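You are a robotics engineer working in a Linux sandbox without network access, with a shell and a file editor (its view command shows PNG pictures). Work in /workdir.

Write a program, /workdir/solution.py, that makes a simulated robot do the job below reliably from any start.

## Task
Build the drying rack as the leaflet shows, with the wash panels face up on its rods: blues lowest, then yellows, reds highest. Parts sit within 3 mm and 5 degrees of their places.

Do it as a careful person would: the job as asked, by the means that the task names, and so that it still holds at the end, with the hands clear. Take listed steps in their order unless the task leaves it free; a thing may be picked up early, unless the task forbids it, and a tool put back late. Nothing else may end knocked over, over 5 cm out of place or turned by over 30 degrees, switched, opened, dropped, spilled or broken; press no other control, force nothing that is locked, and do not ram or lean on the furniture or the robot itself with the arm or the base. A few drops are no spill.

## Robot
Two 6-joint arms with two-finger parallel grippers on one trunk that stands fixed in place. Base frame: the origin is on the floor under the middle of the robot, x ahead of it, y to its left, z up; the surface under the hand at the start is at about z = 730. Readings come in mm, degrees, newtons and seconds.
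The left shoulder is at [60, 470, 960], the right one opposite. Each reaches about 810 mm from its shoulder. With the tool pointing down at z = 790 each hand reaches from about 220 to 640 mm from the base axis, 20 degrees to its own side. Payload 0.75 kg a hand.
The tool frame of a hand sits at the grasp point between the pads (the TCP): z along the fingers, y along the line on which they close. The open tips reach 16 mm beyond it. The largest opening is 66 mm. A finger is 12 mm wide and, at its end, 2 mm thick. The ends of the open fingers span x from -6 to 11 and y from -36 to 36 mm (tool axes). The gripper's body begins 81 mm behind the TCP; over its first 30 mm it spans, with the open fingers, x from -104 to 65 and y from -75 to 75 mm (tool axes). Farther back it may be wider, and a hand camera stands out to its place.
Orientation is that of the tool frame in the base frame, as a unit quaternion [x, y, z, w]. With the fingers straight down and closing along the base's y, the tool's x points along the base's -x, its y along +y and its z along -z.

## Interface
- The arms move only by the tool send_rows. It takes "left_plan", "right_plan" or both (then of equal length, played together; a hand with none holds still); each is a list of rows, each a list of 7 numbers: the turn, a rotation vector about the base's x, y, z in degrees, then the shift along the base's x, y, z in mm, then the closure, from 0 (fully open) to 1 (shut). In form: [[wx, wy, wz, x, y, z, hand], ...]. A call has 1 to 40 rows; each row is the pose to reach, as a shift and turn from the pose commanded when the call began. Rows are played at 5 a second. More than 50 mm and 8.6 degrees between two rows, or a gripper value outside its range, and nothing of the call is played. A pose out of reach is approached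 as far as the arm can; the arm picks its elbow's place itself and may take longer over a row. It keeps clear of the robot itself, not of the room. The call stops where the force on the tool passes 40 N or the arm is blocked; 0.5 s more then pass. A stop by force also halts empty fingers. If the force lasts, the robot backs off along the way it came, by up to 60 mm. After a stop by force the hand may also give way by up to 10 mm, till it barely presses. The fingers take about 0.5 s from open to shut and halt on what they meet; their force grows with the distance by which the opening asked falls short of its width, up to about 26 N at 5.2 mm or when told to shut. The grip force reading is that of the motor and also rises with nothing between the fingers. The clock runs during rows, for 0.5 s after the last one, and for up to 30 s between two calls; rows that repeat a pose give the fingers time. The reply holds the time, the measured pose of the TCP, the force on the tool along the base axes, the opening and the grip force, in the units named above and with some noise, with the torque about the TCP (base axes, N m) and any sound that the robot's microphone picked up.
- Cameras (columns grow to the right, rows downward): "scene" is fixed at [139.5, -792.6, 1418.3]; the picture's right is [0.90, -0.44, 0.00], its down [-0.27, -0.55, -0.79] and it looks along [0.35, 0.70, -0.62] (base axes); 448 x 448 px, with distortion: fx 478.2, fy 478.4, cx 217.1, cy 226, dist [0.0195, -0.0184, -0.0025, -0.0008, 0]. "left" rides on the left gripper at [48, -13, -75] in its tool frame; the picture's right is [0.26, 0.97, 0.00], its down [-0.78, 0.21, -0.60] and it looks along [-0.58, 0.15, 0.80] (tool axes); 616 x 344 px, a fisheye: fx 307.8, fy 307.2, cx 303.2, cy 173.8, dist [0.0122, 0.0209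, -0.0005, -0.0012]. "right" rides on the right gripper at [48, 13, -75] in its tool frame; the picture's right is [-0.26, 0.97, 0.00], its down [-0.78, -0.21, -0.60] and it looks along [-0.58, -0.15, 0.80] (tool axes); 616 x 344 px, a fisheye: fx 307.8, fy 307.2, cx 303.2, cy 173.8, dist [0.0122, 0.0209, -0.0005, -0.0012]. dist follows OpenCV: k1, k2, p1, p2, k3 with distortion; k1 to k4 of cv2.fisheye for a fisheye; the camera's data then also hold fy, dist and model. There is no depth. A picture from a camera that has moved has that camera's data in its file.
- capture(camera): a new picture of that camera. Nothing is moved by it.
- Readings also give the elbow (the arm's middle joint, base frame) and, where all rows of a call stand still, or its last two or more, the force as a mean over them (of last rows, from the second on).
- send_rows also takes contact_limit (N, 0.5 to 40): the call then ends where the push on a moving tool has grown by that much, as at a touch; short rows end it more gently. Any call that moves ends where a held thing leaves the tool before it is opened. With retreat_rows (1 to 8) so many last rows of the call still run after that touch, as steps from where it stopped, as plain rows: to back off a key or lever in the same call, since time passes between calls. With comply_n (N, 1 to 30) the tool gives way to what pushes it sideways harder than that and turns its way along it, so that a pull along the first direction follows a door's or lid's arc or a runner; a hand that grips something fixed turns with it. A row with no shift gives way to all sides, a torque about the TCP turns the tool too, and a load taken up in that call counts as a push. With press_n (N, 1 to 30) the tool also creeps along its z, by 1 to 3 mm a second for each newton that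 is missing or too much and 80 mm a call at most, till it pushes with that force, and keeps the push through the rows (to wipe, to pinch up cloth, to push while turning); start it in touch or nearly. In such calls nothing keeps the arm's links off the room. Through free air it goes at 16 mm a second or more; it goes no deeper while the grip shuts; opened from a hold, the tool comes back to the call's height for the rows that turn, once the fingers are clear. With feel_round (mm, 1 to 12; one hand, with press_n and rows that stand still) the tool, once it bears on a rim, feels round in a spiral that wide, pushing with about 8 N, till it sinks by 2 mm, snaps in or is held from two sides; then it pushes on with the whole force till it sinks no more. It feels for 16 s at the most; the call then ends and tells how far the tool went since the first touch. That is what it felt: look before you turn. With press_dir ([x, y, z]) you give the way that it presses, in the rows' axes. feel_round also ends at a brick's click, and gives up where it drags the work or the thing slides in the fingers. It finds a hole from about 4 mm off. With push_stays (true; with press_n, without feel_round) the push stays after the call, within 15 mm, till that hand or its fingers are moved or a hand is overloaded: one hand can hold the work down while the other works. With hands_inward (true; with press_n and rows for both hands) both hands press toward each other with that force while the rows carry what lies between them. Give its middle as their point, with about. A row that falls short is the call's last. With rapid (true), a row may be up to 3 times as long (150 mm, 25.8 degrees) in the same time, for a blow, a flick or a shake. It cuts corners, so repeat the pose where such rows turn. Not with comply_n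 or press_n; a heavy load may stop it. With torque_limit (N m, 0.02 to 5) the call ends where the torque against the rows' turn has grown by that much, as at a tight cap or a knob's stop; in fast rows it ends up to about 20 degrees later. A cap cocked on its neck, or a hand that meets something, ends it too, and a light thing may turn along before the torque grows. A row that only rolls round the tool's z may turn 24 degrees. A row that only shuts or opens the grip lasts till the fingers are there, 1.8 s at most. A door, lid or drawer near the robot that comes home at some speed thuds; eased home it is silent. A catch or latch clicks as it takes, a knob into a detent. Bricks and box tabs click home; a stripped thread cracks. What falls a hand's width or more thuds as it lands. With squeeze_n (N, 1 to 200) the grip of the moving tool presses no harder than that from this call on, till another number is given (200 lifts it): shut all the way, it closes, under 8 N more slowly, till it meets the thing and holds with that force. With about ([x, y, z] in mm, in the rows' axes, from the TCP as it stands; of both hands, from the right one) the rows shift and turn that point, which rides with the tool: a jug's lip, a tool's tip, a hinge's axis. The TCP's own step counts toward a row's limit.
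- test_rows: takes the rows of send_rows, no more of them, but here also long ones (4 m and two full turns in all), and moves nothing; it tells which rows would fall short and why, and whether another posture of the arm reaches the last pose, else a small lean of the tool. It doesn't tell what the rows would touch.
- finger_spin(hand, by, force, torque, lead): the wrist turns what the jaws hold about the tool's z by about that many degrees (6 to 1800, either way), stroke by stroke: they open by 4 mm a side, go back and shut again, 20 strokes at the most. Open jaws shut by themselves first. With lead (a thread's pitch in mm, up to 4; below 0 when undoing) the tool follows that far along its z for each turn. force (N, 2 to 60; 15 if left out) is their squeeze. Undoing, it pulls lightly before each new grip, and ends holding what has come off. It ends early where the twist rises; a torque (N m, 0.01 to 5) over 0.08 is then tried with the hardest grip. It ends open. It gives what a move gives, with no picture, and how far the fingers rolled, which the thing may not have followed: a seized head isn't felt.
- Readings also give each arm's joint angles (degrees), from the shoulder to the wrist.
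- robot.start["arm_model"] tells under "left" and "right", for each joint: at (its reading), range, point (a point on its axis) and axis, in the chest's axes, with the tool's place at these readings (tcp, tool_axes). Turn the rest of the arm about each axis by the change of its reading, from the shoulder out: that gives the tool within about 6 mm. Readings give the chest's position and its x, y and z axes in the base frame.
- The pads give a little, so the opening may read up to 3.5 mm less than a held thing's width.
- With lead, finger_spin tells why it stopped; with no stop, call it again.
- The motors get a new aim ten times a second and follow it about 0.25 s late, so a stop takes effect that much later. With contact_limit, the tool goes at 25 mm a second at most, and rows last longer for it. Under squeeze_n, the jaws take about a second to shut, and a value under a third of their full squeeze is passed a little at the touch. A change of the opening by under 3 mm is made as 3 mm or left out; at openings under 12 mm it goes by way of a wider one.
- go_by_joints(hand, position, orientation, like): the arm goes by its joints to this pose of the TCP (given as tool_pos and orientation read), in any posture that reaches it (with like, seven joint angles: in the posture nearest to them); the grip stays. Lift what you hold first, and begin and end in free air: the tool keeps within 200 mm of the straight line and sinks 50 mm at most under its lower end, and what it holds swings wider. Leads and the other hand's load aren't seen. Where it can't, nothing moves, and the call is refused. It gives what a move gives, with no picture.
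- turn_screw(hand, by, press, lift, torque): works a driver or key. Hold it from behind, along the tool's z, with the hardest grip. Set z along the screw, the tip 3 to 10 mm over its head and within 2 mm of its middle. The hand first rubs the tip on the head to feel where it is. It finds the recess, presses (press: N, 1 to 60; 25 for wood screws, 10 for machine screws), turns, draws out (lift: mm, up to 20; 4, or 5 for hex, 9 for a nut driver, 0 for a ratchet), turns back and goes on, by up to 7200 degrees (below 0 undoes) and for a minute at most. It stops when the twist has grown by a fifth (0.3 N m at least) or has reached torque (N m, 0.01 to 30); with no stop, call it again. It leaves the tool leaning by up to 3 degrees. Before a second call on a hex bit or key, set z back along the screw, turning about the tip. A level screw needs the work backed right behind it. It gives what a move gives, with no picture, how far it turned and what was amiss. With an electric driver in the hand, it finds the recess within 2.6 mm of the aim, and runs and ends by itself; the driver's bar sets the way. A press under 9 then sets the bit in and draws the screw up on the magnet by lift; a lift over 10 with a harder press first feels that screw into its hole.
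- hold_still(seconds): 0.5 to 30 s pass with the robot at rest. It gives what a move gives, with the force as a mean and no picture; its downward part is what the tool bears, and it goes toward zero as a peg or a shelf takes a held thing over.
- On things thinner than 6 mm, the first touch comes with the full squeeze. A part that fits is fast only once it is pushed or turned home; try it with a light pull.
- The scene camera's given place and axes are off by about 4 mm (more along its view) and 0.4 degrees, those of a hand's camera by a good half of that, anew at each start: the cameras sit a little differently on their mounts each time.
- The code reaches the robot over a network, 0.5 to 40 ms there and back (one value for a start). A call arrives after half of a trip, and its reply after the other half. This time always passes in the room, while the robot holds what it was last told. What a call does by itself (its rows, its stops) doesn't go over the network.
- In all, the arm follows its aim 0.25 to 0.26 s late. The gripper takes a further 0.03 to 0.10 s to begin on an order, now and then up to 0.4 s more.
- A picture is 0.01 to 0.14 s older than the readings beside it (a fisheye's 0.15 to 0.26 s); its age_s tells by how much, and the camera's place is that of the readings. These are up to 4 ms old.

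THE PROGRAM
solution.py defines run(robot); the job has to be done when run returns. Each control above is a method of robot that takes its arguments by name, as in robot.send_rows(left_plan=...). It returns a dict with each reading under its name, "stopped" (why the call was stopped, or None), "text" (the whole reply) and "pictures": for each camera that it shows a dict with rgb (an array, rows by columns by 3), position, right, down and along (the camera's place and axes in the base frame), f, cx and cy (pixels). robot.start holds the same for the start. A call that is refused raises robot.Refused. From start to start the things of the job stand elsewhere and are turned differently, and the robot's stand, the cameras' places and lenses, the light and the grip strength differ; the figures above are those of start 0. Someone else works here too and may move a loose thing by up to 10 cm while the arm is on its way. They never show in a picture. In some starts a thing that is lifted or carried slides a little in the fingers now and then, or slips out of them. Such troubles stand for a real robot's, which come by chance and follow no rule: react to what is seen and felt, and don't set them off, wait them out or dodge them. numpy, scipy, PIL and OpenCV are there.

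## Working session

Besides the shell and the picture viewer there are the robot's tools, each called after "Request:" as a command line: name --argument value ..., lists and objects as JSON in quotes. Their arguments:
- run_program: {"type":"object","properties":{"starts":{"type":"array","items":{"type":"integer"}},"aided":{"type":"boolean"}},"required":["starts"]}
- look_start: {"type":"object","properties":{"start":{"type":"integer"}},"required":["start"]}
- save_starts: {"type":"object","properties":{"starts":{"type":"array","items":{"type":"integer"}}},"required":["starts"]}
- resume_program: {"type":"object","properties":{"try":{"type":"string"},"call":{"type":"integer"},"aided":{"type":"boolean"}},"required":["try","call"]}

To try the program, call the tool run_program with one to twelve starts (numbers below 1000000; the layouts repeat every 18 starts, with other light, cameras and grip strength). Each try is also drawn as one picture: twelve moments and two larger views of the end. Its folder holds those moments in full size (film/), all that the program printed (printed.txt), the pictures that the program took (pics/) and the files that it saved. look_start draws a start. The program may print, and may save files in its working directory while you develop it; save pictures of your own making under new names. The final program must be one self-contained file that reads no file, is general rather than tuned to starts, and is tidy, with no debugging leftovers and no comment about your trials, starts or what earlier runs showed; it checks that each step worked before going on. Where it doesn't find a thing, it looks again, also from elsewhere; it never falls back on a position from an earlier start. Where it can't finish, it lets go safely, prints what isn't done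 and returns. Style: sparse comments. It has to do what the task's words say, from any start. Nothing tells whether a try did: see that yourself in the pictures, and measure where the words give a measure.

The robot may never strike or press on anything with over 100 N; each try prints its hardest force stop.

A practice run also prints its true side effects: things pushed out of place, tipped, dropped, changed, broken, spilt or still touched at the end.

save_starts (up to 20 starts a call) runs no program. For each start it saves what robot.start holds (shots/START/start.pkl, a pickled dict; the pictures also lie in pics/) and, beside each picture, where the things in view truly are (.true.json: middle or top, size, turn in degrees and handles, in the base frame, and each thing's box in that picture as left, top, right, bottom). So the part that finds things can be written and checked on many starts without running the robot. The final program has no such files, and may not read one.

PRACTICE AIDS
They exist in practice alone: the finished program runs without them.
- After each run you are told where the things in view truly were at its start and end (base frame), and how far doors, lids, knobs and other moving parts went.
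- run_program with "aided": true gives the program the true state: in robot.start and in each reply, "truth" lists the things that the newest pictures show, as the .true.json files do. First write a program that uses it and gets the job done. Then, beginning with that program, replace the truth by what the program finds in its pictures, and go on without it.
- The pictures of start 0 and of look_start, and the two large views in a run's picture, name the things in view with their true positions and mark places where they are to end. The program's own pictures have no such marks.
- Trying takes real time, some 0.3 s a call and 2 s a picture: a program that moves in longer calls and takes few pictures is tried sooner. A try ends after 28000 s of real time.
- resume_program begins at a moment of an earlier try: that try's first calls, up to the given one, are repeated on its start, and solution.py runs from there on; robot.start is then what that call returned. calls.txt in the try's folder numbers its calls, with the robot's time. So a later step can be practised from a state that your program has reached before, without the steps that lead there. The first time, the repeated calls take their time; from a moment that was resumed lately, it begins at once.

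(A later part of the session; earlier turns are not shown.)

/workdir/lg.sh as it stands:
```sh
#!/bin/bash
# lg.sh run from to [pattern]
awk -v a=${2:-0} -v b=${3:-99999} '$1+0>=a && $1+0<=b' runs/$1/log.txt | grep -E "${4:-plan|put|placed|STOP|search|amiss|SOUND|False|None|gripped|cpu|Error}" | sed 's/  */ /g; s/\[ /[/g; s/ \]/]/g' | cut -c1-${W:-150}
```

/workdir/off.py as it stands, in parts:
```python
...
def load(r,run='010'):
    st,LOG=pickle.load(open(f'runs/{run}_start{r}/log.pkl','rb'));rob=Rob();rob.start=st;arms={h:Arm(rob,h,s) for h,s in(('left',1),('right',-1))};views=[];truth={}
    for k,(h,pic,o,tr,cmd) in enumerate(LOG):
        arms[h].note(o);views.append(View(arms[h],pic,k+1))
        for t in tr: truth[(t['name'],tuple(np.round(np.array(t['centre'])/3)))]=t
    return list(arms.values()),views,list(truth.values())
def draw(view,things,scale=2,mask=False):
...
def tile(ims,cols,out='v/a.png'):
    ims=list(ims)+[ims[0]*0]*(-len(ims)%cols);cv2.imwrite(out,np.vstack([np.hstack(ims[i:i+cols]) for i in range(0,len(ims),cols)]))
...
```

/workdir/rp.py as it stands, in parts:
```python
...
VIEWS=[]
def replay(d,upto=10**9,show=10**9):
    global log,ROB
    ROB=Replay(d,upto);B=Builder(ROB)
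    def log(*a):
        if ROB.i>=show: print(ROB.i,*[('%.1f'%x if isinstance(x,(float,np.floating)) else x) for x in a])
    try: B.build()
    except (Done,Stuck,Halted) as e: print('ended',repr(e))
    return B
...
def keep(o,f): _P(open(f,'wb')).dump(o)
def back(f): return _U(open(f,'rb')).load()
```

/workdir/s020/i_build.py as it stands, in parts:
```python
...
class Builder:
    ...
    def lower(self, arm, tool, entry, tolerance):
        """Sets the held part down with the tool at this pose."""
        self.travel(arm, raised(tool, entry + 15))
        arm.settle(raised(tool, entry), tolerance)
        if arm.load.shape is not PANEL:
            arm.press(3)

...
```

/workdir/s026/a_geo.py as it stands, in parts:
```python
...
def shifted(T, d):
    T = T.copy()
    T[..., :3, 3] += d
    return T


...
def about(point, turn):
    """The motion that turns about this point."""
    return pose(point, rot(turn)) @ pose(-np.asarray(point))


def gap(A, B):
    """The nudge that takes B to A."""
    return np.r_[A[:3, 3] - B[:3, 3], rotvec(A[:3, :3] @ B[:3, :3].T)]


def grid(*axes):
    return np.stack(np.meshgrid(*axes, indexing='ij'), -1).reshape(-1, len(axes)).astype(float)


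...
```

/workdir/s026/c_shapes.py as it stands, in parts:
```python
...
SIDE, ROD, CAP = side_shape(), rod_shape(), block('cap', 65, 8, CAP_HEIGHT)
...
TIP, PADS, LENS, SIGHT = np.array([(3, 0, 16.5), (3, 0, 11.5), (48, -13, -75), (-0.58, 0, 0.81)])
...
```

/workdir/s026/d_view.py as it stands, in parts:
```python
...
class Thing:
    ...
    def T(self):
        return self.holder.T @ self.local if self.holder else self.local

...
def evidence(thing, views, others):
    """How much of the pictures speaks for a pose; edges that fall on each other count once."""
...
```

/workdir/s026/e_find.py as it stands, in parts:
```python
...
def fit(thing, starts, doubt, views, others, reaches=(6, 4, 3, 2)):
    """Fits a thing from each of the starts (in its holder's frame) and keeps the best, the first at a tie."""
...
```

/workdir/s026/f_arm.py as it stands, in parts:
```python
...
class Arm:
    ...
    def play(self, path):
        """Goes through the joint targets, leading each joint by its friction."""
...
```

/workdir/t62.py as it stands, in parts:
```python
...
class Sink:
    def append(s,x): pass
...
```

View /workdir/v/a.png

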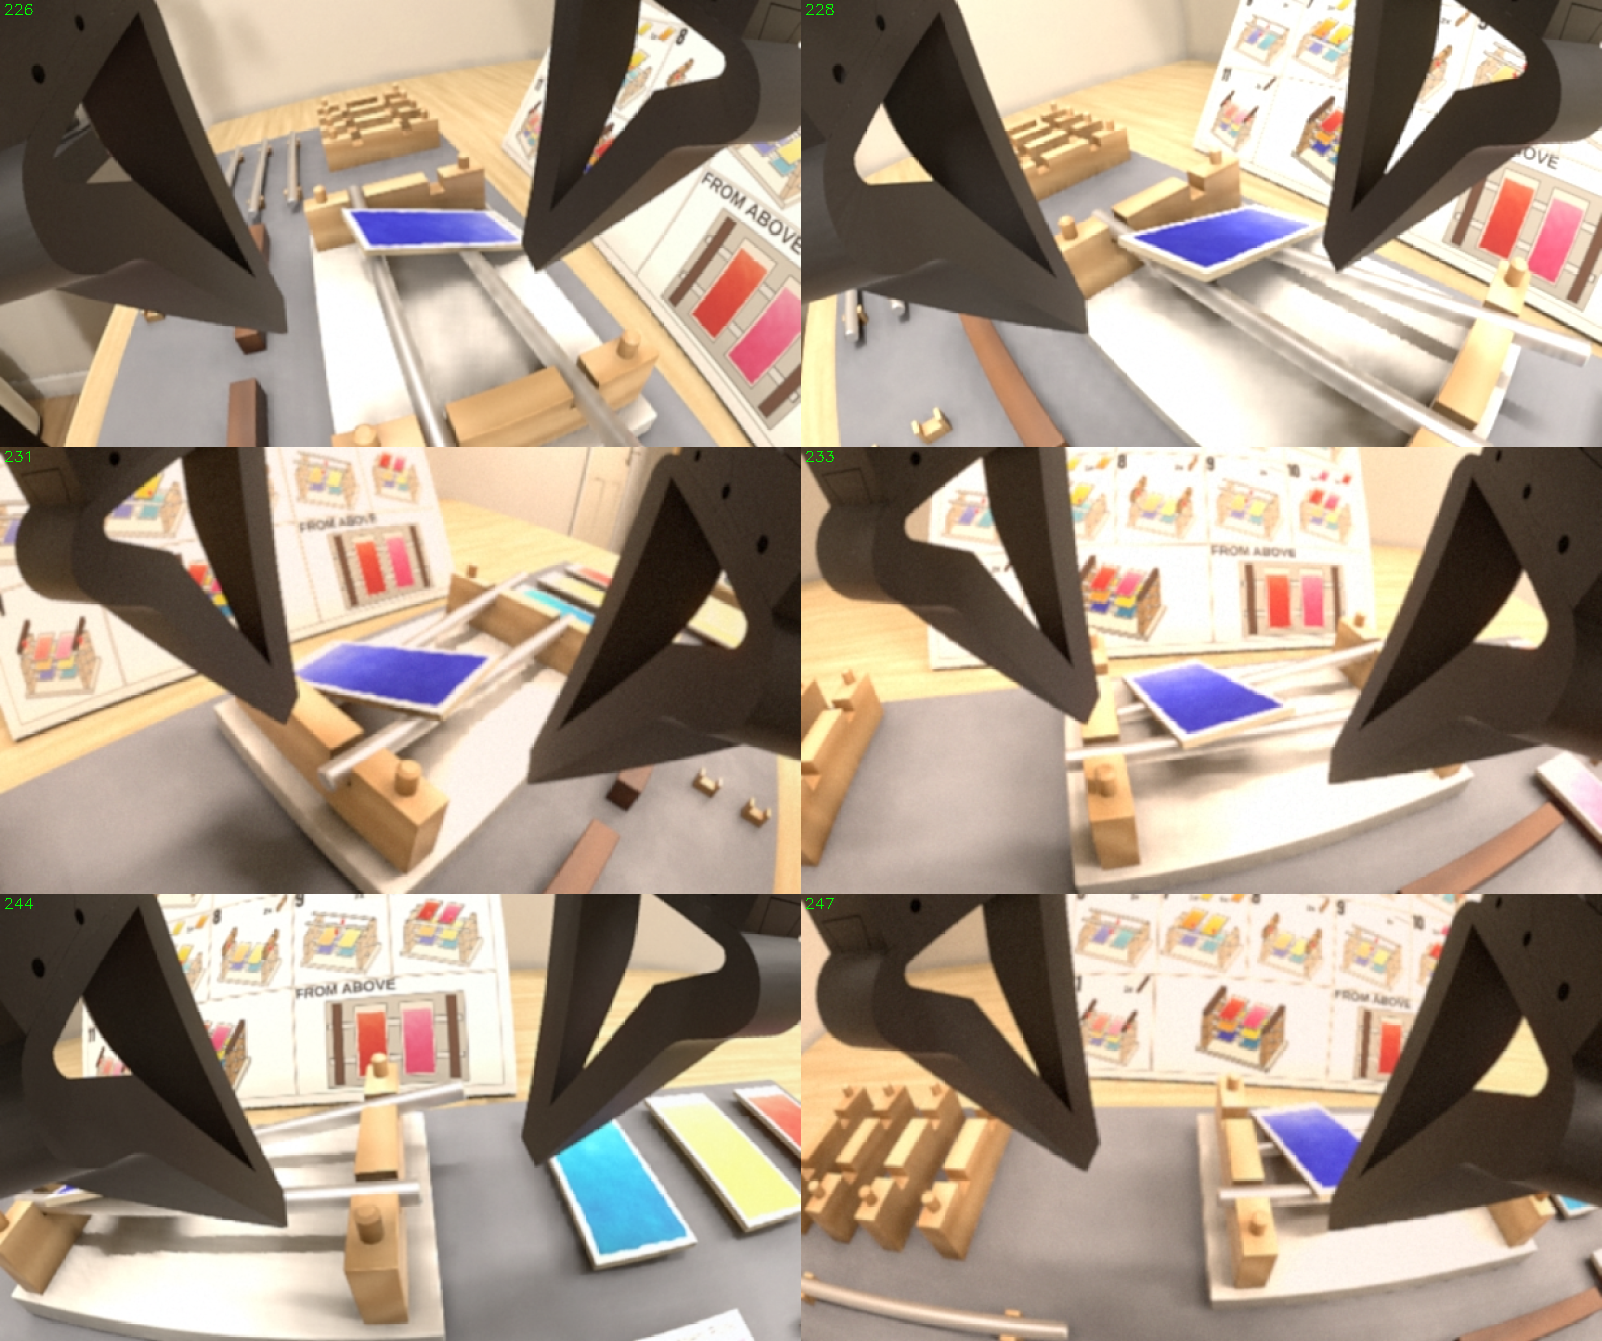

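```bash
cd /workdir && cat t64.py | head -50; cat rp.py | head -70
```

```text
# t64.py run:call ... : in-hand overlays
exec(open('rp.py').read())
ims=[]
for a in sys.argv[1:]:
    r,c=a.split(':');H=back(f'st/h024_start{r}.pkl')
    i,m,v,S,res=[h for h in H if h[0]>=int(c)][0]
    m.part.local=res
    im=draw(v,[m.part],2,True)[100:600,300:950].copy();cv2.putText(im,f'{r}:{i}',(3,14),0,.5,(0,255,0),1);ims.append(im)
tile(ims,3)
# replay a recorded run offline: B=replay('011_start0',upto=call)
exec(open('off.py').read())
class Done(BaseException): pass
class Replay:
    class Refused(Exception): pass
    def __init__(s,d,upto):
        s.d='runs/'+d;s.start,s.rec=pickle.load(open(s.d+'/rec.pkl','rb'));s.i=0;s.upto=min(upto,len(s.rec))
        s.pics=[f for f in sorted(glob.glob(s.d+'/pics/*.png'),key=lambda f:int(os.path.basename(f).split('_')[0])) if not os.path.basename(f).startswith('000')]
    def __getattr__(s,n):
        def f(**k):
            if s.i>=s.upto: raise Done
            if n=='capture':
                while s.i<s.upto-1 and s.rec[s.i][0]!=n: s.i+=1;print('skip call',s.i)
            elif s.rec[s.i][0]=='capture':
                print('extra call',s.i);return [o for m,_,o in s.rec[:s.i] if m!='capture'][-1]
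            m,_,o=s.rec[s.i];s.i+=1
            if m=='capture':
                j=sum(r[0]=='capture' for r in s.rec[:s.i])-1
                o=dict(o,pictures={c:dict(p,rgb=cv2.imread(s.pics[j])[:,:,::-1]) for c,p in o['pictures'].items()})
            return o
        return f
VIEWS=[]
def replay(d,upto=10**9,show=10**9):
    global log,ROB
    ROB=Replay(d,upto);B=Builder(ROB)
    def log(*a):
        if ROB.i>=show: print(ROB.i,*[('%.1f'%x if isinstance(x,(float,np.floating)) else x) for x in a])
    try: B.build()
    except (Done,Stuck,Halted) as e: print('ended',repr(e))
    return B
def state(n):
    view,S=[x for x in VIEWS if x[0].number==n][0];out=[]
    for t,l,h in S:
        c=Thing(t.shape,l);c.holder=h if isinstance(h,Arm) else None
        if isinstance(h,Thing): c.local=[x[1] for x in S if x[0] is h][0]@l
        out.append(c)
    return view,out
def show(ns,cols=3,scale=1,marks=True):
    tile([draw(state(n)[0],state(n)[1] if marks else [],scale) for n in ns],cols)
class _P(pickle.Pickler):
    def persistent_id(s,o): return ('S',o.name) if isinstance(o,Shape) else ('R','') if isinstance(o,Replay) else None
class _U(pickle.Unpickler):
    def persistent_load(s,p): return SH[p[1]] if p[0]=='S' else None
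def keep(o,f): _P(open(f,'wb')).dump(o)
def back(f): return _U(open(f,'rb')).load()
```

```bash
cd /workdir && cat s/d_view.py && sed -n 1,139p s/c_shapes.py
```

```text
# ---------------------------------------------------------------- pictures

# Doubt about a pose: along and about x, y and z, or else as six nudges.
LEVEL, RESTING, IN_NOTCH = (3, 3, 0.05, 0.05, 0.05, 3), (2, 2, 0.4, 0.3, 0.3, 1.5), (0.3, 0.01, 0.1, 0.05, 0.05, 0.1)
FREE = (4, 4, 3, 3, 3, 3)
# How far from its slot a part may seem to lie, so that it truly is within 3 mm.
LEEWAY = {SIDE: 2.5, CAP: 2.5, PANEL: 2.5, ROD: 2.1}


class Thing:
    """Something on the table, on the base or in a hand, whose pose the pictures refine."""

    def __init__(self, shape, T, doubt=LEVEL):
        self.shape, self.local, self.doubt = shape, T, doubt
        self.offset = np.zeros(6)
        self.holder = self.colour = None
        self.since, self.tries, self.leeway = 0, 0, LEEWAY.get(shape)

    @property
    def T(self):
        return self.holder.T @ self.local if self.holder else self.local

    @property
    def middle(self):
        return apply(self.T, self.shape.middle)[0]

    def set(self, T, holder=None):
        self.local, self.holder, self.offset = inv(holder.T) @ T if holder else T, holder, np.zeros(6)

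    def nudge(self, d):
        self.local = nudged(self.local, d)


class View:
    """One picture of a hand camera, with the arm's posture."""

    def __init__(self, arm, picture, number):
        self.arm, self.q, self.number = arm, arm.q, number
        self.f, self.c = np.array([picture['f'], picture['fy']]), np.array([picture['cx'], picture['cy']])
        self.dist = picture['dist']
        axes = rot(rotvec(np.stack([picture['right'], picture['down'], picture['along']], 1)))
        self.mount = inv(arm.chain.forward(self.q)) @ pose(picture['position'], axes)
        self.slack, self.offset, self.doubt = np.zeros(6), np.zeros(6), np.repeat([0.4, 0.12], 3)
        image = cv2.GaussianBlur(picture['rgb'].astype(np.float32), (0, 0), 0.8)
        self.image = (image * 256).astype(np.uint16)
        self.size = np.array(image.shape[1::-1])
        self.clear = np.ones(image.shape[:2], np.uint8)
        lens = inv(self.mount @ arm.mount_error())
        fingers = finger_points(arm.opening, 3, grow=arm.blur)
        fingers[..., 1] += np.sign(fingers[..., 1]) * 0.16 * np.maximum(fingers[..., 0] - 10, 0)
        for finger in fingers:
            for piece in np.concatenate([finger[1:], finger[:-1]], 1):
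                seen = apply(lens, piece)
                if seen[:, 2].max() > 0:
                    cv2.fillConvexPoly(self.clear, cv2.convexHull(self.project(seen).astype(np.int32)), 0)

    def nudge(self, d):
        self.slack = self.slack + d

    def tool(self):
        return nudged(self.arm.calibrated(self.q), self.slack)

    def camera(self):
        return self.tool() @ self.mount @ self.arm.mount_error()

    def project(self, P):
        r = np.hypot(P[..., 0], P[..., 1]) + 1e-9
        a = np.arctan2(r, P[..., 2])
        b, k = np.minimum(a * a, 2.5), self.dist
        return P[..., :2] * (a * (1 + b * (k[0] + b * (k[1] + b * (k[2] + b * k[3])))) / r)[..., None] * self.f + self.c

    def rays(self, uv):
        flat = cv2.fisheye.undistortPoints(((uv - self.c) / self.f).reshape(1, -1, 2), np.eye(3), np.array(self.dist[:4]))
        return unit(np.insert(flat.reshape(uv.shape), 2, 1, axis=-1))

    def pixel(self, uv):
        u = np.clip(uv + 0.5, 0, self.size - 1).astype(np.intp)
        return u[..., 1], u[..., 0]

    def shows(self, uv):
        return ((uv > 2) & (uv < self.size - 3)).all(-1) & (self.clear[self.pixel(uv)] > 0)

    def sample(self, uv):
        uv = uv.astype(np.float32)
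        return cv2.remap(self.image, uv, None, cv2.INTER_LINEAR, borderMode=cv2.BORDER_REPLICATE).astype(np.float32) / 256

    def match(self, uv, normal, reach, tone, greed):
        """Distance along each normal to the likeliest edge (NaN for none); a tone asks for a light or dark inside."""
        step = max(0.5, reach / 10)
        s = np.arange(-reach - 2 * step, reach + 2.01 * step, step)
        line = uv[:, None] + normal[:, None] * s[:, None]
        profile = sum(self.sample(line + k * normal[:, None, ::-1] * [1, -1]) for k in (-1.5, 0, 1.5)) / 3
        change = profile[:, 2:] - profile[:, :-2]
        slope = norm(change, axis=2) * (tone[:, None] * change.sum(2) <= 0)
        before, here, after = slope[:, :-2], slope[:, 1:-1], slope[:, 2:]
        peak = (here >= before) & (here > after) & (here > 2 + 0.02 * profile[:, 2:-2].max(2))
        peak &= self.shows(line[:, 2:-2])
        score = peak * here ** greed * np.exp(-(s[2:-2] / reach) ** 2)
        best = np.arange(len(uv)), score.argmax(1)
        bend = np.minimum(before[best] - 2 * here[best] + after[best], -1e-6)
        distance = s[2:-2][best[1]] + step * (before[best] - after[best]) / (2 * bend)
        return np.where(score[best] > 0, distance, np.nan)


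class Edges:
    """The edges of a thing that a view should show."""

    def __init__(self, view, thing, others, top_only=False):
        self.view, self.thing = view, thing
        camera, T = view.camera(), placed(thing, view)
        eye, lens = camera[:3, 3], inv(camera)
        point, tangent, out = thing.shape.top if top_only else thing.shape.outline(apply(inv(T), eye)[0])
        point, tangent, out = apply(T, point), tangent @ T[:3, :3].T, out @ T[:3, :3].T
        keep = view.shows(view.project(apply(lens, point)))
        blockers = {thing, *others} if thing.shape is SIDE else {*others} - {thing}
        keep[keep] = ~hidden(view, eye, point[keep], blockers)
        self.point, seen = point[keep], apply(lens, point[keep])
        self.uv = view.project(seen)
        self.flow = np.stack([view.project(seen + 0.1 * axis) - self.uv for axis in camera[:3, :3]], 2) * 10
        self.normal = unit(np.einsum('nij,nj->ni', self.flow, tangent[keep]))[:, ::-1] * [1, -1]
        self.pull = np.einsum('ni,nij->nj', self.normal, self.flow)
        # Close to the lens, distances count in larger units than pixels.
        scale = np.where((self.pull * out[keep]).sum(1) < 0, -1, 1) * np.maximum(norm(self.pull, axis=1) / 2.8, 1)
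        self.normal, self.pull = self.normal * scale[:, None], self.pull / scale[:, None]
        self.lengthwise = np.abs(tangent[keep] @ T[:3, 0]) > 0.9
        self.slop = thing.shape.slop * norm(self.pull, axis=1) * self.lengthwise
        self.tone, self.greed = np.full(len(self), thing.shape.tone * top_only), 1.0 if top_only else 0.5
        if thing.shape is PANEL:
            self.tone = -np.sign((self.pull * (toward_margin(apply(inv(T), self.point)) @ T[:3, :3].T)).sum(1))

    def __len__(self):
        return len(self.point)

    def match(self, reach):
        return self.view.match(self.uv, self.normal, reach + self.slop.mean(), self.tone, self.greed)

    def hits(self):
        return np.abs(self.match(2.5)) < 1.1 + self.slop if len(self) else np.zeros(0, bool)

    def jacobian(self, origin):
        """Pixels along the normals for a nudge of the thing about the origin."""
        return np.c_[self.pull, np.radians(np.cross(self.point - origin, self.pull))]


def placed(thing, view):
    return view.tool() @ thing.local if view and thing.holder is view.arm else thing.T


def hidden(view, eye, points, things):
    covered = np.zeros(len(points), bool)
    rays = points - eye
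    length = (rays * rays).sum(1)
    for thing in things:
        if view and thing.since > view.number:
            continue
        T = placed(thing, view)
        middle = T[:3, :3] @ thing.shape.middle + T[:3, 3] - eye
        share = np.clip(rays @ middle / length, 0, 1)
        near = np.flatnonzero(norm(rays * share[:, None] - middle, axis=1) < thing.shape.radius)
        if len(near):
            inset = np.array([1, -1])[:, None] * (0.2 if thing.shape is not MAT else 1.5)
            cuts = (thing.shape.body + inset - (eye - T[:3, 3]) @ T[:3, :3]) / (rays[near] @ T[:3, :3] + 1e-9)[:, None, None]
            enter, leave = cuts.min(2).max(2), cuts.max(2).min(2)
            covered[near] |= ((enter < leave) & (enter < 1) & (leave > 0)).any(1)
    return covered


def in_sight(view, thing):
    camera = view.camera()
    middle = apply(inv(camera) @ placed(thing, view), thing.shape.middle)[0]
    distance = norm(middle)
    return (thing.since <= view.number and distance < 330 + thing.shape.radius
            and (distance < thing.shape.radius or angle(middle, Z) < 66 + np.degrees(np.arcsin(thing.shape.radius / distance))))


def adjust(unknowns, views, things, others, reaches):
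    """Fits the unknowns (arms, views, things) to the things' edges in the views, with a narrowing reach in pixels."""
    pairs = [(view, thing) for view in views for thing in things if in_sight(view, thing)]
    spread = block_diag(*[u.doubt if np.ndim(u.doubt) == 2 else np.diag(u.doubt) for u in unknowns])
    prior = np.linalg.inv(spread.T @ spread)
    ends = np.cumsum([len(u.offset) for u in unknowns])
    slot = {u: np.arange(end - len(u.offset), end) for u, end in zip(unknowns, ends)}
    for reach in reaches:
        information, push = prior.copy(), -prior @ np.concatenate([u.offset for u in unknowns])
        for view, thing in pairs:
            edges = Edges(view, thing, others, top_only=reach > 6 and thing.shape.tone != 0)
            blocks = [(slot[u], J) for u, J in sensitivities(edges) if u in slot] if len(edges) > 5 else []
            if not blocks:
                continue
            distance = edges.match(reach)
            good, scale = np.isfinite(distance), max(0.6, reach / 4) + edges.slop
            group = edges.lengthwise[good].astype(int)
            weight = 1 / (scale ** 2 + distance ** 2)[good] / (1 + np.bincount(group, minlength=2)[group] / 20)
            index, J = np.concatenate([b[0] for b in blocks]), np.hstack([b[1][good] for b in blocks])
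            information[np.ix_(index, index)] += (J.T * weight) @ J
            push[index] += (J.T * weight) @ distance[good]
        step = np.linalg.solve(information, push)
        for u in unknowns:
            u.nudge(step[slot[u]])
            u.offset = u.offset + step[slot[u]]


def sensitivities(edges):
    view, thing, arm = edges.view, edges.thing, edges.view.arm
    tool, camera = view.tool(), view.camera()
    own = edges.jacobian(placed(thing, view)[:3, 3])
    if thing.holder is arm:
        return [(thing, own @ np.kron(np.eye(2), tool[:3, :3]))]
    hand = -edges.jacobian(tool[:3, 3])
    joints = hand @ arm.chain.jacobian(view.q + arm.error[:6], tool[:3, 3] - arm.error[6:9])
    mount = -edges.jacobian(camera[:3, 3]) @ np.kron(np.eye(2), camera[:3, :3])
    blocks = [(view, hand), (arm, np.c_[joints, hand[:, :3], mount])]
    if thing.holder:
        below = thing.holder.T
        return blocks + [(thing, own @ np.kron(np.eye(2), below[:3, :3])), (thing.holder, edges.jacobian(below[:3, 3]))]
    return blocks + [(thing, own)]


def support(thing, views, others):
    """The shares of a thing's lengthwise and crosswise edges that the views bear out, and how many they show."""
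    hits, counts = np.zeros(2), np.zeros(2)
    for edges in (Edges(view, thing, others) for view in views if in_sight(view, thing)):
        hit = edges.hits()
        hits += hit[edges.lengthwise].sum(), hit[~edges.lengthwise].sum()
        counts += edges.lengthwise.sum(), (~edges.lengthwise).sum()
    return (hits / thing.shape.contrast + 1) / (counts + 2), counts


def evidence(thing, views, others):
    """How much of the pictures speaks for a pose; edges that fall on each other count once."""
    total = 0
    for edges in (Edges(view, thing, others) for view in views if in_sight(view, thing)):
        cells, hit = (edges.uv // 5) @ [1, 1000], edges.hits()
        total += len(set(cells[hit])) - 0.5 * len(set(cells[~hit]))
    return total


# ---------------------------------------------------------------- shapes: long along x, origin at the bottom (a rod: on its axis)

class Shape:
    """Boxes for hiding and collisions; edge samples (point, tangent, two face normals) for the pictures."""

    def __init__(self, name, boxes, edges=(), rounds=(), pegs=(), step=4.0, tone=0, slop=0.0, contrast=1.0):
        self.name, self.tone, self.slop, self.contrast = name, tone, slop, np.array(contrast)
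        self.rounds = list(rounds) + list(pegs)
        self.body = np.array(boxes, float)
        self.boxes = np.array(list(boxes) + [(p - [r, r, 0], q + [r, r, 1.5]) for p, q, r in pegs], float)
        self.low, self.high = self.body[:, 0].min(0), self.body[:, 1].max(0)
        self.middle, self.radius = (self.low + self.high) / 2, norm(self.high - self.low) / 2 + 6
        self.step = step
        self.samples = np.array([(point, unit(q - p), n1, n2) for p, q, n1, n2 in edges
                                 for point in along(p, q, step)]).reshape(-1, 4, 3)
        point, tangent, n1, n2 = self.samples.transpose(1, 0, 2)
        self.top = np.stack([point, tangent, n1 + n2 - Z])[:, point[:, 2] > self.high[2] - 0.01]
        self.wire = np.array([(point, X, Y, -Y) for p, q, _ in rounds for point in along(p, q, step)]) if rounds else self.samples
        self.corners = np.array([grid(*box.T) for box in self.boxes])

    def skin(self):
        return np.vstack([box_points(*box, 9) for box in self.boxes])

    def outline(self, eye):
        """Points, tangents and outward directions (zero at creases) of the edges that face the eye."""
        point, tangent, n1, n2 = self.samples.transpose(1, 0, 2)
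        front1, front2 = ((eye - point) * n1).sum(1) > 0, ((eye - point) * n2).sum(1) > 0
        found = [np.stack([point, tangent, (n1 + n2) * (front1 != front2)[:, None]], 1)[front1 | front2]]
        for p, q, r in self.rounds:
            axis = unit(q - p)
            view = eye - p - axis * ((eye - p) @ axis)
            sine = min(r / (norm(view) + 1e-6), 0.99)
            points = along(p, q, self.step)
            for side in (-1, 1):
                out = unit(view) * sine + side * np.cross(axis, unit(view)) * np.sqrt(1 - sine ** 2)
                found.append(np.stack(np.broadcast_arrays(points + r * out, axis, out), 1))
        return np.vstack(found).transpose(1, 0, 2)


def along(p, q, step):
    n = max(1, round(norm(q - p) / step))
    return p + (q - p) * ((np.arange(n) + 0.8) / (n + 0.6))[:, None]


def box_points(low, high, step):
    points = grid(*[span(a, b, step) for a, b in zip(low, high)])
    return points[((points == low) | (points == high)).any(1)]


def prism_edges(profile, half):
    """Edges of an anticlockwise x-z profile drawn out along y."""
    corners = np.insert(np.array(profile, float), 1, 0, axis=1)
    ends = np.roll(corners, -1, 0)
    normals = unit(np.cross(Y, ends - corners))
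    edges = [(p + side * half * Y, q + side * half * Y, n, side * Y)
             for p, q, n in zip(corners, ends, normals) for side in (-1, 1)]
    return edges + [(p - half * Y, p + half * Y, n, m) for p, n, m in zip(corners, normals, np.roll(normals, 1, 0))]


def ring_edges(centre, axis, radius, count):
    spoke = unit(np.cross(axis, Y))
    corners = [centre + radius * rot(axis * a) @ spoke for a in np.linspace(0, 360, count + 1)]
    return [(p, q, axis, unit(p + q - 2 * centre)) for p, q in zip(corners, corners[1:])]


def block(name, x, y, z, feet=0, marks=(), **more):
    edges = prism_edges([(-x, feet), (x, feet), (x, z), (-x, z)], y)
    return Shape(name, [((-x, -y, 0), (x, y, z))], edges + list(marks), **more)


def peg(x, y, z):
    return np.array([x, y, z]), np.array([x, y, z + PEG_HEIGHT - 1.5]), 4.0


def side_shape():
    top, floor, inner, outer = SIDE_HEIGHT, SIDE_HEIGHT - NOTCH_DEPTH, NOTCH_X - 5.5, NOTCH_X + 5.5
    right = [(65, 0), (65, top), (outer, top), (outer, floor), (inner, floor), (inner, top)]
    boxes = [((-65, -8, 0), (65, 8, floor))]
    boxes += [((a, -8, floor - 1), (b, 8, top)) for a, b in ((-65, -outer), (-inner, inner), (outer, 65))]
    return Shape('side', boxes, prism_edges(right + [(-x, z) for x, z in right[::-1]], 8),
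                 pegs=[peg(x, 0, top) for x in (-PEG_X, PEG_X)])


def rod_shape():
    ends = [X * x for x in (-106, 106)]
    rims = ring_edges(ends[0], -X, 4.7, 24) + ring_edges(ends[1], X, 4.7, 24)
    return Shape('rod', [((-106, -4.3, -4.3), (106, 4.3, 4.3))], rims, rounds=[(*ends, 4.4)], slop=0.9, contrast=(0.75, 0.62))


def toward_margin(points):
    """For points on the edges of a panel's face: the way to its white margin."""
    on_rim = (np.abs(points[:, :2]) > PANEL.high[:2] - 0.1).any(1)
    return points * [1, 1, 0] * (np.where(on_rim, -1, 1) * (points[:, 2] > PANEL_HEIGHT - 0.1))[:, None]


MAT_HEIGHT, BASE_HEIGHT, SIDE_HEIGHT, CAP_HEIGHT, PANEL_HEIGHT, PEG_HEIGHT = 12.0, 17.5, 36.0, 18.0, 3.0, 10.0
PEG_X, NOTCH_X, NOTCH_DEPTH, ROD_RADIUS, STACK_Y, PANEL_Y = 52.0, 28.0, 11.0, 5.0, 90.0, 36.0
MAT_Z = TABLE_Z + MAT_HEIGHT
MAT = block('mat', 164, 429, MAT_HEIGHT, step=10, tone=-1)
BASE = block('base', 70, 110, BASE_HEIGHT, feet=2, step=5, tone=1,
             pegs=[peg(x, y, BASE_HEIGHT) for x in (-PEG_X, PEG_X) for y in (-STACK_Y, STACK_Y)])
SIDE, ROD, CAP = side_shape(), rod_shape(), block('cap', 65, 8, CAP_HEIGHT)
PAINT = np.insert([(-54.5, -22.4), (45.5, -22.4), (45.5, 22.4), (-54.5, 22.4)], 2, PANEL_HEIGHT, axis=1)
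PANEL = block('panel', 58, 26, PANEL_HEIGHT, marks=[(p, q, Z, Z) for p, q in zip(PAINT, np.roll(PAINT, -1, 0))])
LEAFLET_WIDTH, LEAFLET_LEAN = 420, 22.0
LEAFLET = Shape('leaflet', [((np.tan(np.radians(LEAFLET_LEAN)) * z - 12, -LEAFLET_WIDTH / 2 - 15, 0), (240, LEAFLET_WIDTH / 2 + 15, z))
                            for z in range(20, 300, 20)])
BODY = Shape('body', [((0, -700, 0), (183, 700, 841))])
# What rods and panels first lie on, and how high it holds them.
STANDS = {ROD: (Shape('cradles', [((x - 7, -11, -11), (x + 7, 11, 0)) for x in (-80, 80)]), 6.5),
          PANEL: (Shape('bars', [((x - 5, -28, -10), (x + 5, 28, 0)) for x in (-38, 38)]), 10.0)}

# Cross-sections of a finger: z, x from, x to, and y from, y to beyond half the opening.
FINGER = np.array([(16.5, -3.5, 9.5, 0, 2), (-30, -20, 20, 3, 22.5), (-45, -25, 24, 4, 27.5),
                   (-58, -29, 30, 4.5, 30.5), (-76, -29, 29, 4.5, 32)])


def finger_points(opening, step, grow=0.0):
    """Points round each cross-section: finger, section, point, xyz."""
    z = span(FINGER[0, 0], FINGER[-1, 0], step)
    x0, x1, y0, y1 = [np.interp(-z, -FINGER[:, 0], FINGER[:, k])[:, None] + grow * (-1) ** k for k in range(1, 5)]
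    u, v = np.array([p for p in grid(span(0, 1, 0.2), span(0, 1, 0.34)) if 0 in p or 1 in p]).T
    points = np.stack(np.broadcast_arrays(x0 + u * (x1 - x0), opening / 2 + y0 + v * (y1 - y0), z[:, None] + grow), -1)
    return np.stack([points, points * [1, -1, 1]])


@functools.lru_cache(None)
def hand_points(opening):
    fingers = finger_points(opening, 8).reshape(-1, 3)
    fingers = fingers[np.unique(np.round(fingers / [7, 5, 1]), axis=0, return_index=True)[1]]
    tips = grid(span(*FINGER[0, 1:3], 7), np.outer([-1, 1], [opening / 2, opening / 2 + 2]).ravel(), [TIP[2]])
    return np.vstack([tips, fingers, HAND_SKIN])


TIP, PADS, LENS, SIGHT = np.array([(3, 0, 16.5), (3, 0, 11.5), (48, -13, -75), (-0.58, 0, 0.81)])
HAND = np.array([((-30, -76, -110), (30, 76, -72)), ((40, -25, -93), (66, 25, -69)),
                 ((-112, -22, -150), (-40, 22, -89)), ((-45, -45, -230), (45, 45, -110))], float)
HAND_SKIN = np.vstack([box_points(*box, step) for box, step in zip(HAND, (15, 13, 20, 30))])
```

```bash
cd /workdir && export OMP_NUM_THREADS=1 && cat > t82.py <<'EOF'
# t82.py RUN_start call : replay up to a call and keep the builder
exec(open('rp.py').read())
B=replay(sys.argv[1],int(sys.argv[2]))
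keep((B,VIEWS[-int(sys.argv[3]) if len(sys.argv)>3 else -6:]),f'st/{sys.argv[1]}_{sys.argv[2]}.pkl')
EOF
time python t82.py 026_start75 208 && cat > t83.py <<'EOF'
exec(open('rp.py').read())
B,V=back('st/026_start75_208.pkl')
m=B.move;ims=[]
for v,S in V[-2:]:
    m.part.local=[l for t,l,h in S if t is m.part][0]
    print(gap(m.part.local,m.held))
    ims.append(draw(v,[m.part],3,True)[350:800,600:1300].copy())
    for drop,pitch in grid((0,2,4),(0,-2,2,-4,4,6,-6)):
        down,doubt=m.play()
        sh=fit(m.part,[shifted(about(PADS,Y*pitch)@m.held,down*drop)],doubt,[v],B.table.things,(4,3,2))
        print(drop,pitch,(100*sh).round(),round(evidence(m.part,[v],B.table.things)),gap(m.arm.T@m.part.local,m.arm.T@m.held).round(1))
tile(ims,2)
EOF
python t83.py
```

```text
ended Done()
[0. 0. 0. 0. 0. 0.]
0.0 0.0 [82. 55.] 54 [ 0.  -0.4  0.1  0.1  0.  -0.8]
0.0 -2.0 [78. 52.] 52 [-0.  -0.4  0.1 -0.  -0.1 -0.8]
0.0 2.0 [54. 33.] 18 [-0.3  0.1 -1.5 -0.3  1.9 -0.1]
0.0 -4.0 [63. 43.] 35 [-0.3 -0.3  0.4  0.  -0.6 -0.6]
0.0 4.0 [47. 43.] 14 [-0.4  0.6 -2.6 -0.1  3.1  0.4]
0.0 6.0 [45. 21.] -9 [-0.5  1.3 -4.9  0.5  5.6  1.1]
0.0 -6.0 [ 9. 43.] -10 [-0.2 -0.4  5.3 -0.  -5.7 -0.5]
2.0 0.0 [73. 53.] 42 [-0.1 -0.5 -0.4 -0.1 -0.2 -0.7]
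2.0 -2.0 [68. 48.] 37 [-0.1 -0.5 -0.3 -0.3 -0.5 -0.7]
2.0 2.0 [39. 36.] 2 [-0.2  0.6 -2.9  0.3  2.4  0.3]
2.0 -4.0 [43.  5.] -14 [-0.3 -0.1  0.1 -0.5 -2.8  0.1]
2.0 4.0 [39. 26.] -6 [-0.3  1.  -3.9  0.2  3.6  0.7]
2.0 6.0 [19. 31.] -8 [-0.5  1.3 -5.9  0.3  5.5  1. ]
2.0 -6.0 [ 8. 27.] -27 [ 0.2 -0.1  3.7  0.2 -7.1 -0.1]
4.0 0.0 [17. 30.] -18 [-0.1  0.4 -4.7  0.3 -0.3  0.3]
4.0 -2.0 [19. 53.] 4 [-0.1 -0.3 -2.4 -0.  -2.7 -0.5]
4.0 2.0 [27.  8.] -28 [ 0.   0.7 -4.8  0.   1.1  0.6]
4.0 -4.0 [31. 18.] -15 [-0.1 -0.1 -0.8  0.1 -4.4 -0.1]
4.0 4.0 [ 5. 10.] -34 [-0.2  0.2 -7.4 -0.   4.   0.1]
4.0 6.0 [5. 7.] -36 [-0.4  0.2 -8.7 -0.2  5.5  0.1]
4.0 -6.0 [23. 18.] -22 [-0.3 -0.1  0.2  0.2 -5.4 -0.1]
[-0.1 -0.6  0.   0.7  0.1  1. ]
0.0 0.0 [61. 55.] 38 [-0.1 -0.3  0.2  0.3  0.1 -0.7]
0.0 -2.0 [47. 42.] 26 [-0.1 -0.1  0.7  0.2 -0.6 -0.4]
0.0 2.0 [38. 36.] 6 [-0.3  0.3 -1.5  0.   2.2  0.1]
0.0 -4.0 [17. 33.] -12 [-0.1 -0.   3.4  0.3 -3.3 -0.1]
0.0 4.0 [37. 36.] 4 [-0.4  0.6 -2.4  0.   3.1  0.4]
0.0 6.0 [29. 29.] -6 [-0.5  1.5 -5.  -0.   5.8  1.2]
0.0 -6.0 [12. 25.] -20 [-0.3 -0.4  5.3  0.2 -5.1 -0.4]
2.0 0.0 [52. 45.] 24 [-0.  -0.2 -0.   0.1  0.5 -0.6]
2.0 -2.0 [57. 36.] 20 [-0.  -0.3  0.2  0.3 -0.3 -0.6]
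2.0 2.0 [29. 36.] -3 [-0.2  0.6 -2.4  0.3  2.5  0.3]
2.0 -4.0 [25.  9.] -26 [-0.   0.1  1.4 -0.  -3.9  0.2]
2.0 4.0 [23. 31.] -9 [-0.3  1.5 -5.2  0.4  5.2  1.2]
2.0 6.0 [ 3. 29.] -16 [-0.5  0.3 -6.6  0.3  6.5  0. ]
2.0 -6.0 [20.  3.] -34 [-0.1 -0.1  2.7  0.1 -6.  -0.1]
4.0 0.0 [18. 34.] -12 [-0.   0.5 -4.3  0.5 -0.2  0.4]
4.0 -2.0 [15. 51.] -3 [-0.  -0.2 -2.1  0.3 -2.5 -0.4]
4.0 2.0 [20. 24.] -20 [-0.1  0.8 -5.2  0.4  0.7  0.6]
4.0 -4.0 [20. 24.] -20 [-0.  -0.1 -0.4  0.2 -4.3 -0.1]
4.0 4.0 [ 4. 25.] -24 [-0.2  0.1 -7.6  0.3  3.2  0. ]
4.0 6.0 [ 4. 24.] -26 [ 0.1  0.3 -7.8  0.3  3.3  0.1]
4.0 -6.0 [20. 27.] -18 [-0.3 -0.   1.1  0.1 -5.7  0.1]
real	1m2.350s
user	0m59.615s
sys	0m0.326s
```

View /workdir/v/a.png

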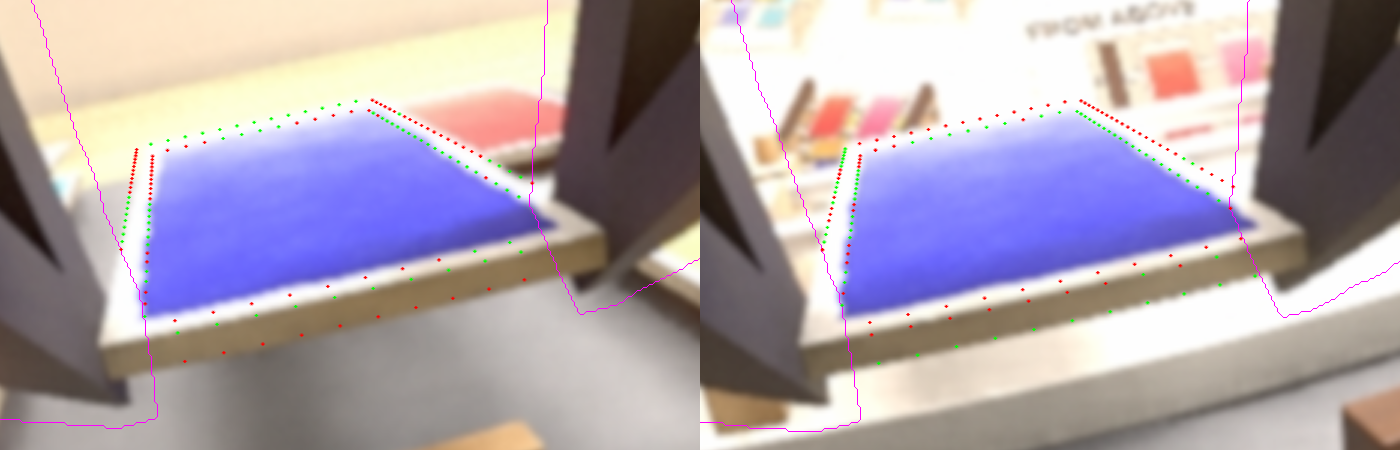

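```bash
cd /workdir && export OMP_NUM_THREADS=1 && cat > t83.py <<'EOF'
exec(open('rp.py').read())
B,V=back('st/026_start75_208.pkl')
ims=[]
for v,S in V[-4:]:
    print(v.number)
    ims.append(draw(v,[t for t in B.table.things if t.shape is ROD and t.holder is B.table.base],1.4,True))
tile(ims,2)
EOF
python t83.py; python - <<'EOF'
import pickle,numpy as np
np.set_printoptions(precision=1,suppress=True)
s,rec=pickle.load(open('/workdir/runs/026_start75/rec.pkl','rb'))
for i in range(207,220):
    m,k,o=rec[i]
    if m!='capture': print(i+1,len(k.get('right_plan',[])),np.array(o['right_tool_pos']),np.array(o['right_force']),o['right_opening'],o['right_grip_force'],[l for l in o['text'].split('\n') if 'sound' in l.lower() or 'heard' in l.lower()])
EOF
```

```text
52
53
54
55
209 10 [550.8 -13.6 819.8] [-1.7 -0.9  1.3] 50.8 32.5 []
210 10 [549.6  -6.7 817. ] [-3.3 -3.4  1. ] 50.8 32.6 []
211 11 [551.3 -10.4 810. ] [-3.7 -4.5  2. ] 50.8 32.6 []
212 11 [548.9  -7.5 809.2] [0.5 1.8 1. ] 50.8 32.6 []
213 11 [549.6 -10.9 807.5] [-3.5 -5.1  1.5] 50.8 33.5 []
214 11 [547.2  -8.1 808.1] [-0.7 -3.  -0.2] 50.8 33.0 []
215 11 [549.  -10.6 808.9] [-0.8 -2.4  0.7] 50.8 32.5 []
216 4 [548.9 -10.1 807.8] [-1.3 -2.8  0.7] 65.8 0.1 []
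217 5 [547.8 -11.8 824.6] [ 0.  -0.1 -1.5] 65.8 0.1 []
218 7 [547.7 -10.9 832.9] [1.8 1.  0.1] 65.8 0.1 []
219 11 [528.1 -38.6 849.2] [ 3.2  3.5 -1.4] 65.8 0.0 []
```

View /workdir/v/a.png

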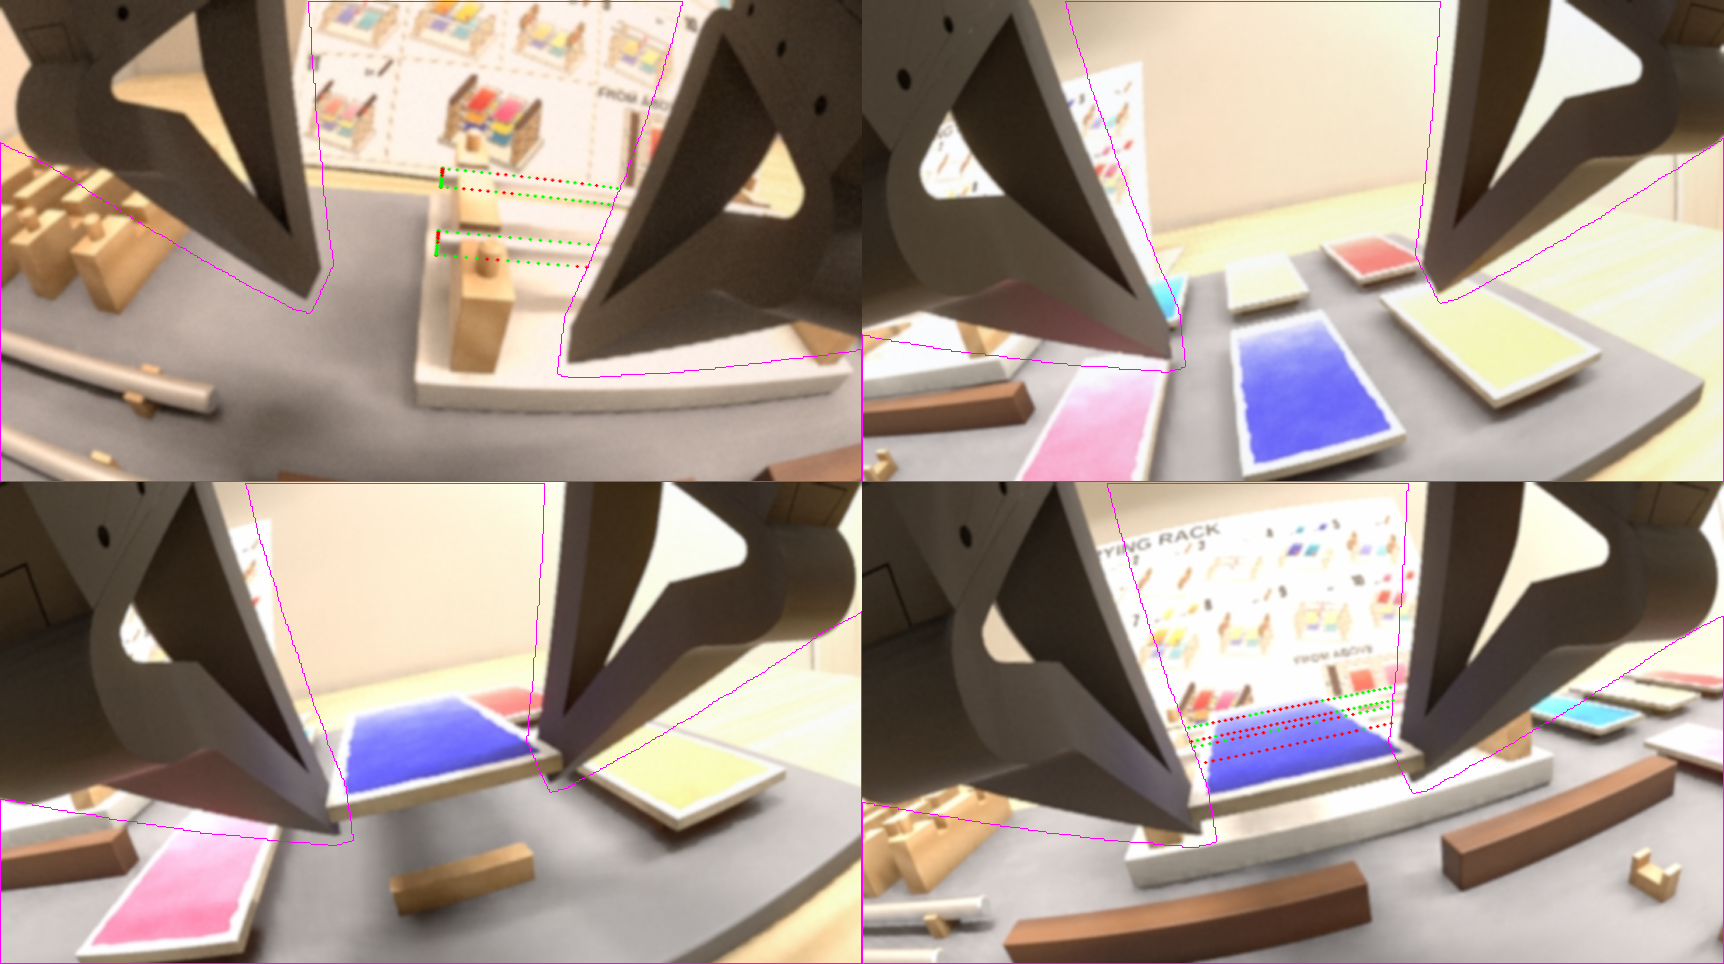

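```bash
cd /workdir; python sm.py 026 82 | fold -w 200; W=150 ./lg.sh 026_start82 425 620 'plan|put|placed|STOP|search|amiss|SOUND|caged|Error|push|rod at|seen panel' | cut -c1-140 | head -70
```

```text
start82 lS<0.2,-0.3 rS<0.2,-0.5 fR<0.2,-1.2 nR<-0.1,-0.3 lP>* lP<0.2,0.1 rP>1.9,-0.1 lS<0.7,-0.3 rS<0.5,-0.5 fR<-0.0,-0.8 nR<0.3,-1.0 lP>* lP<-0.2,-1.0 rP>0.2,-0.2 amiss@440 lS<0.0,0.2x2 X<* lP<-0.2,0
.4 push6.0>1.0 push4.8>-0.0 lP<0.7,-0.7 rP<0.9,-0.5 lS<-0.3,0.2 rS<* rS<0.3,-0.5 fR<0.1,0.0 nR<0.1,-0.0 lP>* lP<0.2,-0.4 rP<-0.6,0.2 lC<-0.7,-0.1 rC>0.4,-0.9x2 push2.2>0.0 
431 put [1.6 -0.1 14.3 0.3 0.3 0.1]
433 caged [2.1 0.2 0.2 0.5 0.2 -0.2] [64.6 85.3] [80. 66.]
438 seen panel True [91.2 96.9] [111. 30.] [-1.5 5.3 0.5 -0.1 -0.2 0.5] [-1.8 40.4 89.]
438 seen panel True [61.3 90.9] [29. 20.] [0.3 4.9 -0.1 -0.1 0. 0.3] [0.4 -31.4 88.4]
440 base amiss
446 seen panel True [96.3 85.1] [134. 45.] [-0.2 0.2 0.2 -0.1 0. 0.1] [-2. 40.6 89.1]
446 seen panel True [81.7 96.3] [124. 25.] [-0.5 0.5 0.1 -0.1 -0. 0.] [-0. -30.8 88.5]
446 placed [0. 0.2 0.1 -0.2 -0. 0.6]
446 plan None 4.6 False left from [455.2 193. 849.6] grasp [3. 0. 34.5 0. 0. 0.] 38
465 placed [471.5 323.7 760.1]
465 plan the left gamboge panel, 88 mm up 11.1 True left from [453.8 143.4 832.7] grasp [3. 0. 11.5 0. 0. 0.] 60
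467 seen panel True [93.4 96.2] [89. 24.] [-0. 0.2 0.3 0. -0. -0.7] [-2. 40.8 89.4]
481 put [-0.2 0.7 4.7 0.1 -0.1 -0.3]
486 seen panel True [96.1 60.] [127. 13.] [-0. -0.3 0.3 -0.2 0. -0.3] [-0.2 36.4 88.8]
490 placed [-0.2 0.4 0.3 -0.2 0. -0.3]
490 push the far rod, 84 mm up 6.0 3.7 left
500 pushed 55.0 54.7 [0.1 1.4 -1.1 0.2 0. -0.]
509 seen panel True [64.8 63.7] [86. 89.] [-0.1 -1.6 0.3 0.1 -0.2 -1.6] [-0.3 34.8 89.1]
509 rod at 1.0
509 push the near rod, 84 mm up 4.8 3.7 left
517 pushed 57.0 57.1 [-0.3 0.7 -1.4 0. 0.1 0.1]
524 seen panel True [76.6 72.7] [139. 64.] [-0.2 -1.5 0.2 0.1 -0.2 0.9] [-0.5 33.3 89.3]
526 seen panel True [89.5 82.7] [265. 96.] [0.1 -0.2 0.1 0.1 0. 0.5] [-0.4 33.1 89.5]
526 rod at -0.0
526 plan the left gamboge panel, 88 mm up 11.6 True left from [453.9 136.7 833.1] grasp [0.9 0. 11.9 0. -12. 0.] 60
528 seen panel True [94. 96.2] [82. 24.] [-0.6 0.1 0.2 -0. 0. -0.2] [-1. 33.2 89.7]
545 put [-0.5 -0.3 3.4 -0. 0.1 0.3]
550 seen panel True [89.8 70.6] [126. 15.] [0.9 -0.5 0.5 -0.2 0. 0.1] [0.7 35.3 89.]
554 placed [0.7 -0.7 0.5 -0.2 0. 0.1]
554 plan the right lemon panel, 88 mm up 12.0 True left from [455.6 72.9 832.1] grasp [-46. 0. 11.5 0. 0. 0.] 60
556 seen panel True [92.7 83.1] [108. 63.] [-0.2 -2. 0.3 0. 0. 0.2] [-0.2 -32.8 88.7]
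569 put [-0.1 -0.2 4.8 -0. 0.1 0.]
574 seen panel True [88.2 79.7] [108. 62.] [1. -0.3 0.3 -0.1 0. -0.3] [0.9 -36.5 88.8]
574 seen panel True [88.6 70.7] [77. 39.] [-0.1 0.5 0.3 0.2 0. 0.] [0.6 35.8 88.8]
578 placed [0.9 -0.5 0.3 -0.1 0. -0.3]
578 plan the left side, 90 mm up 4.4 True left from [471.5 323.7 760.1] grasp [3. 0. 34.5 0. 0. 0.] 38
591 put [0.2 -0.1 15.3 0.1 0.1 0.1]
593 caged [-0. 0.9 -0. 1.2 -0.3 0.3] [83.1 83.6] [63. 59.]
598 seen panel True [93.7 94.3] [109. 33.] [-0.2 -0. 0.2 -0.1 -0.1 -0.1] [0.3 35.8 88.7]
598 seen panel True [80. 94.4] [23. 16.] [-0.3 -0.1 0. 0. -0. 0.] [0.6 -36.6 88.5]
598 placed [-0.3 0.2 -0.2 -0. 0. 0.1]
598 plan the right side, 90 mm up 30.8 False left from [478.9 575.3 738.] grasp [0. 11. 38.2 -35.2 35.2 84.9] 50
```

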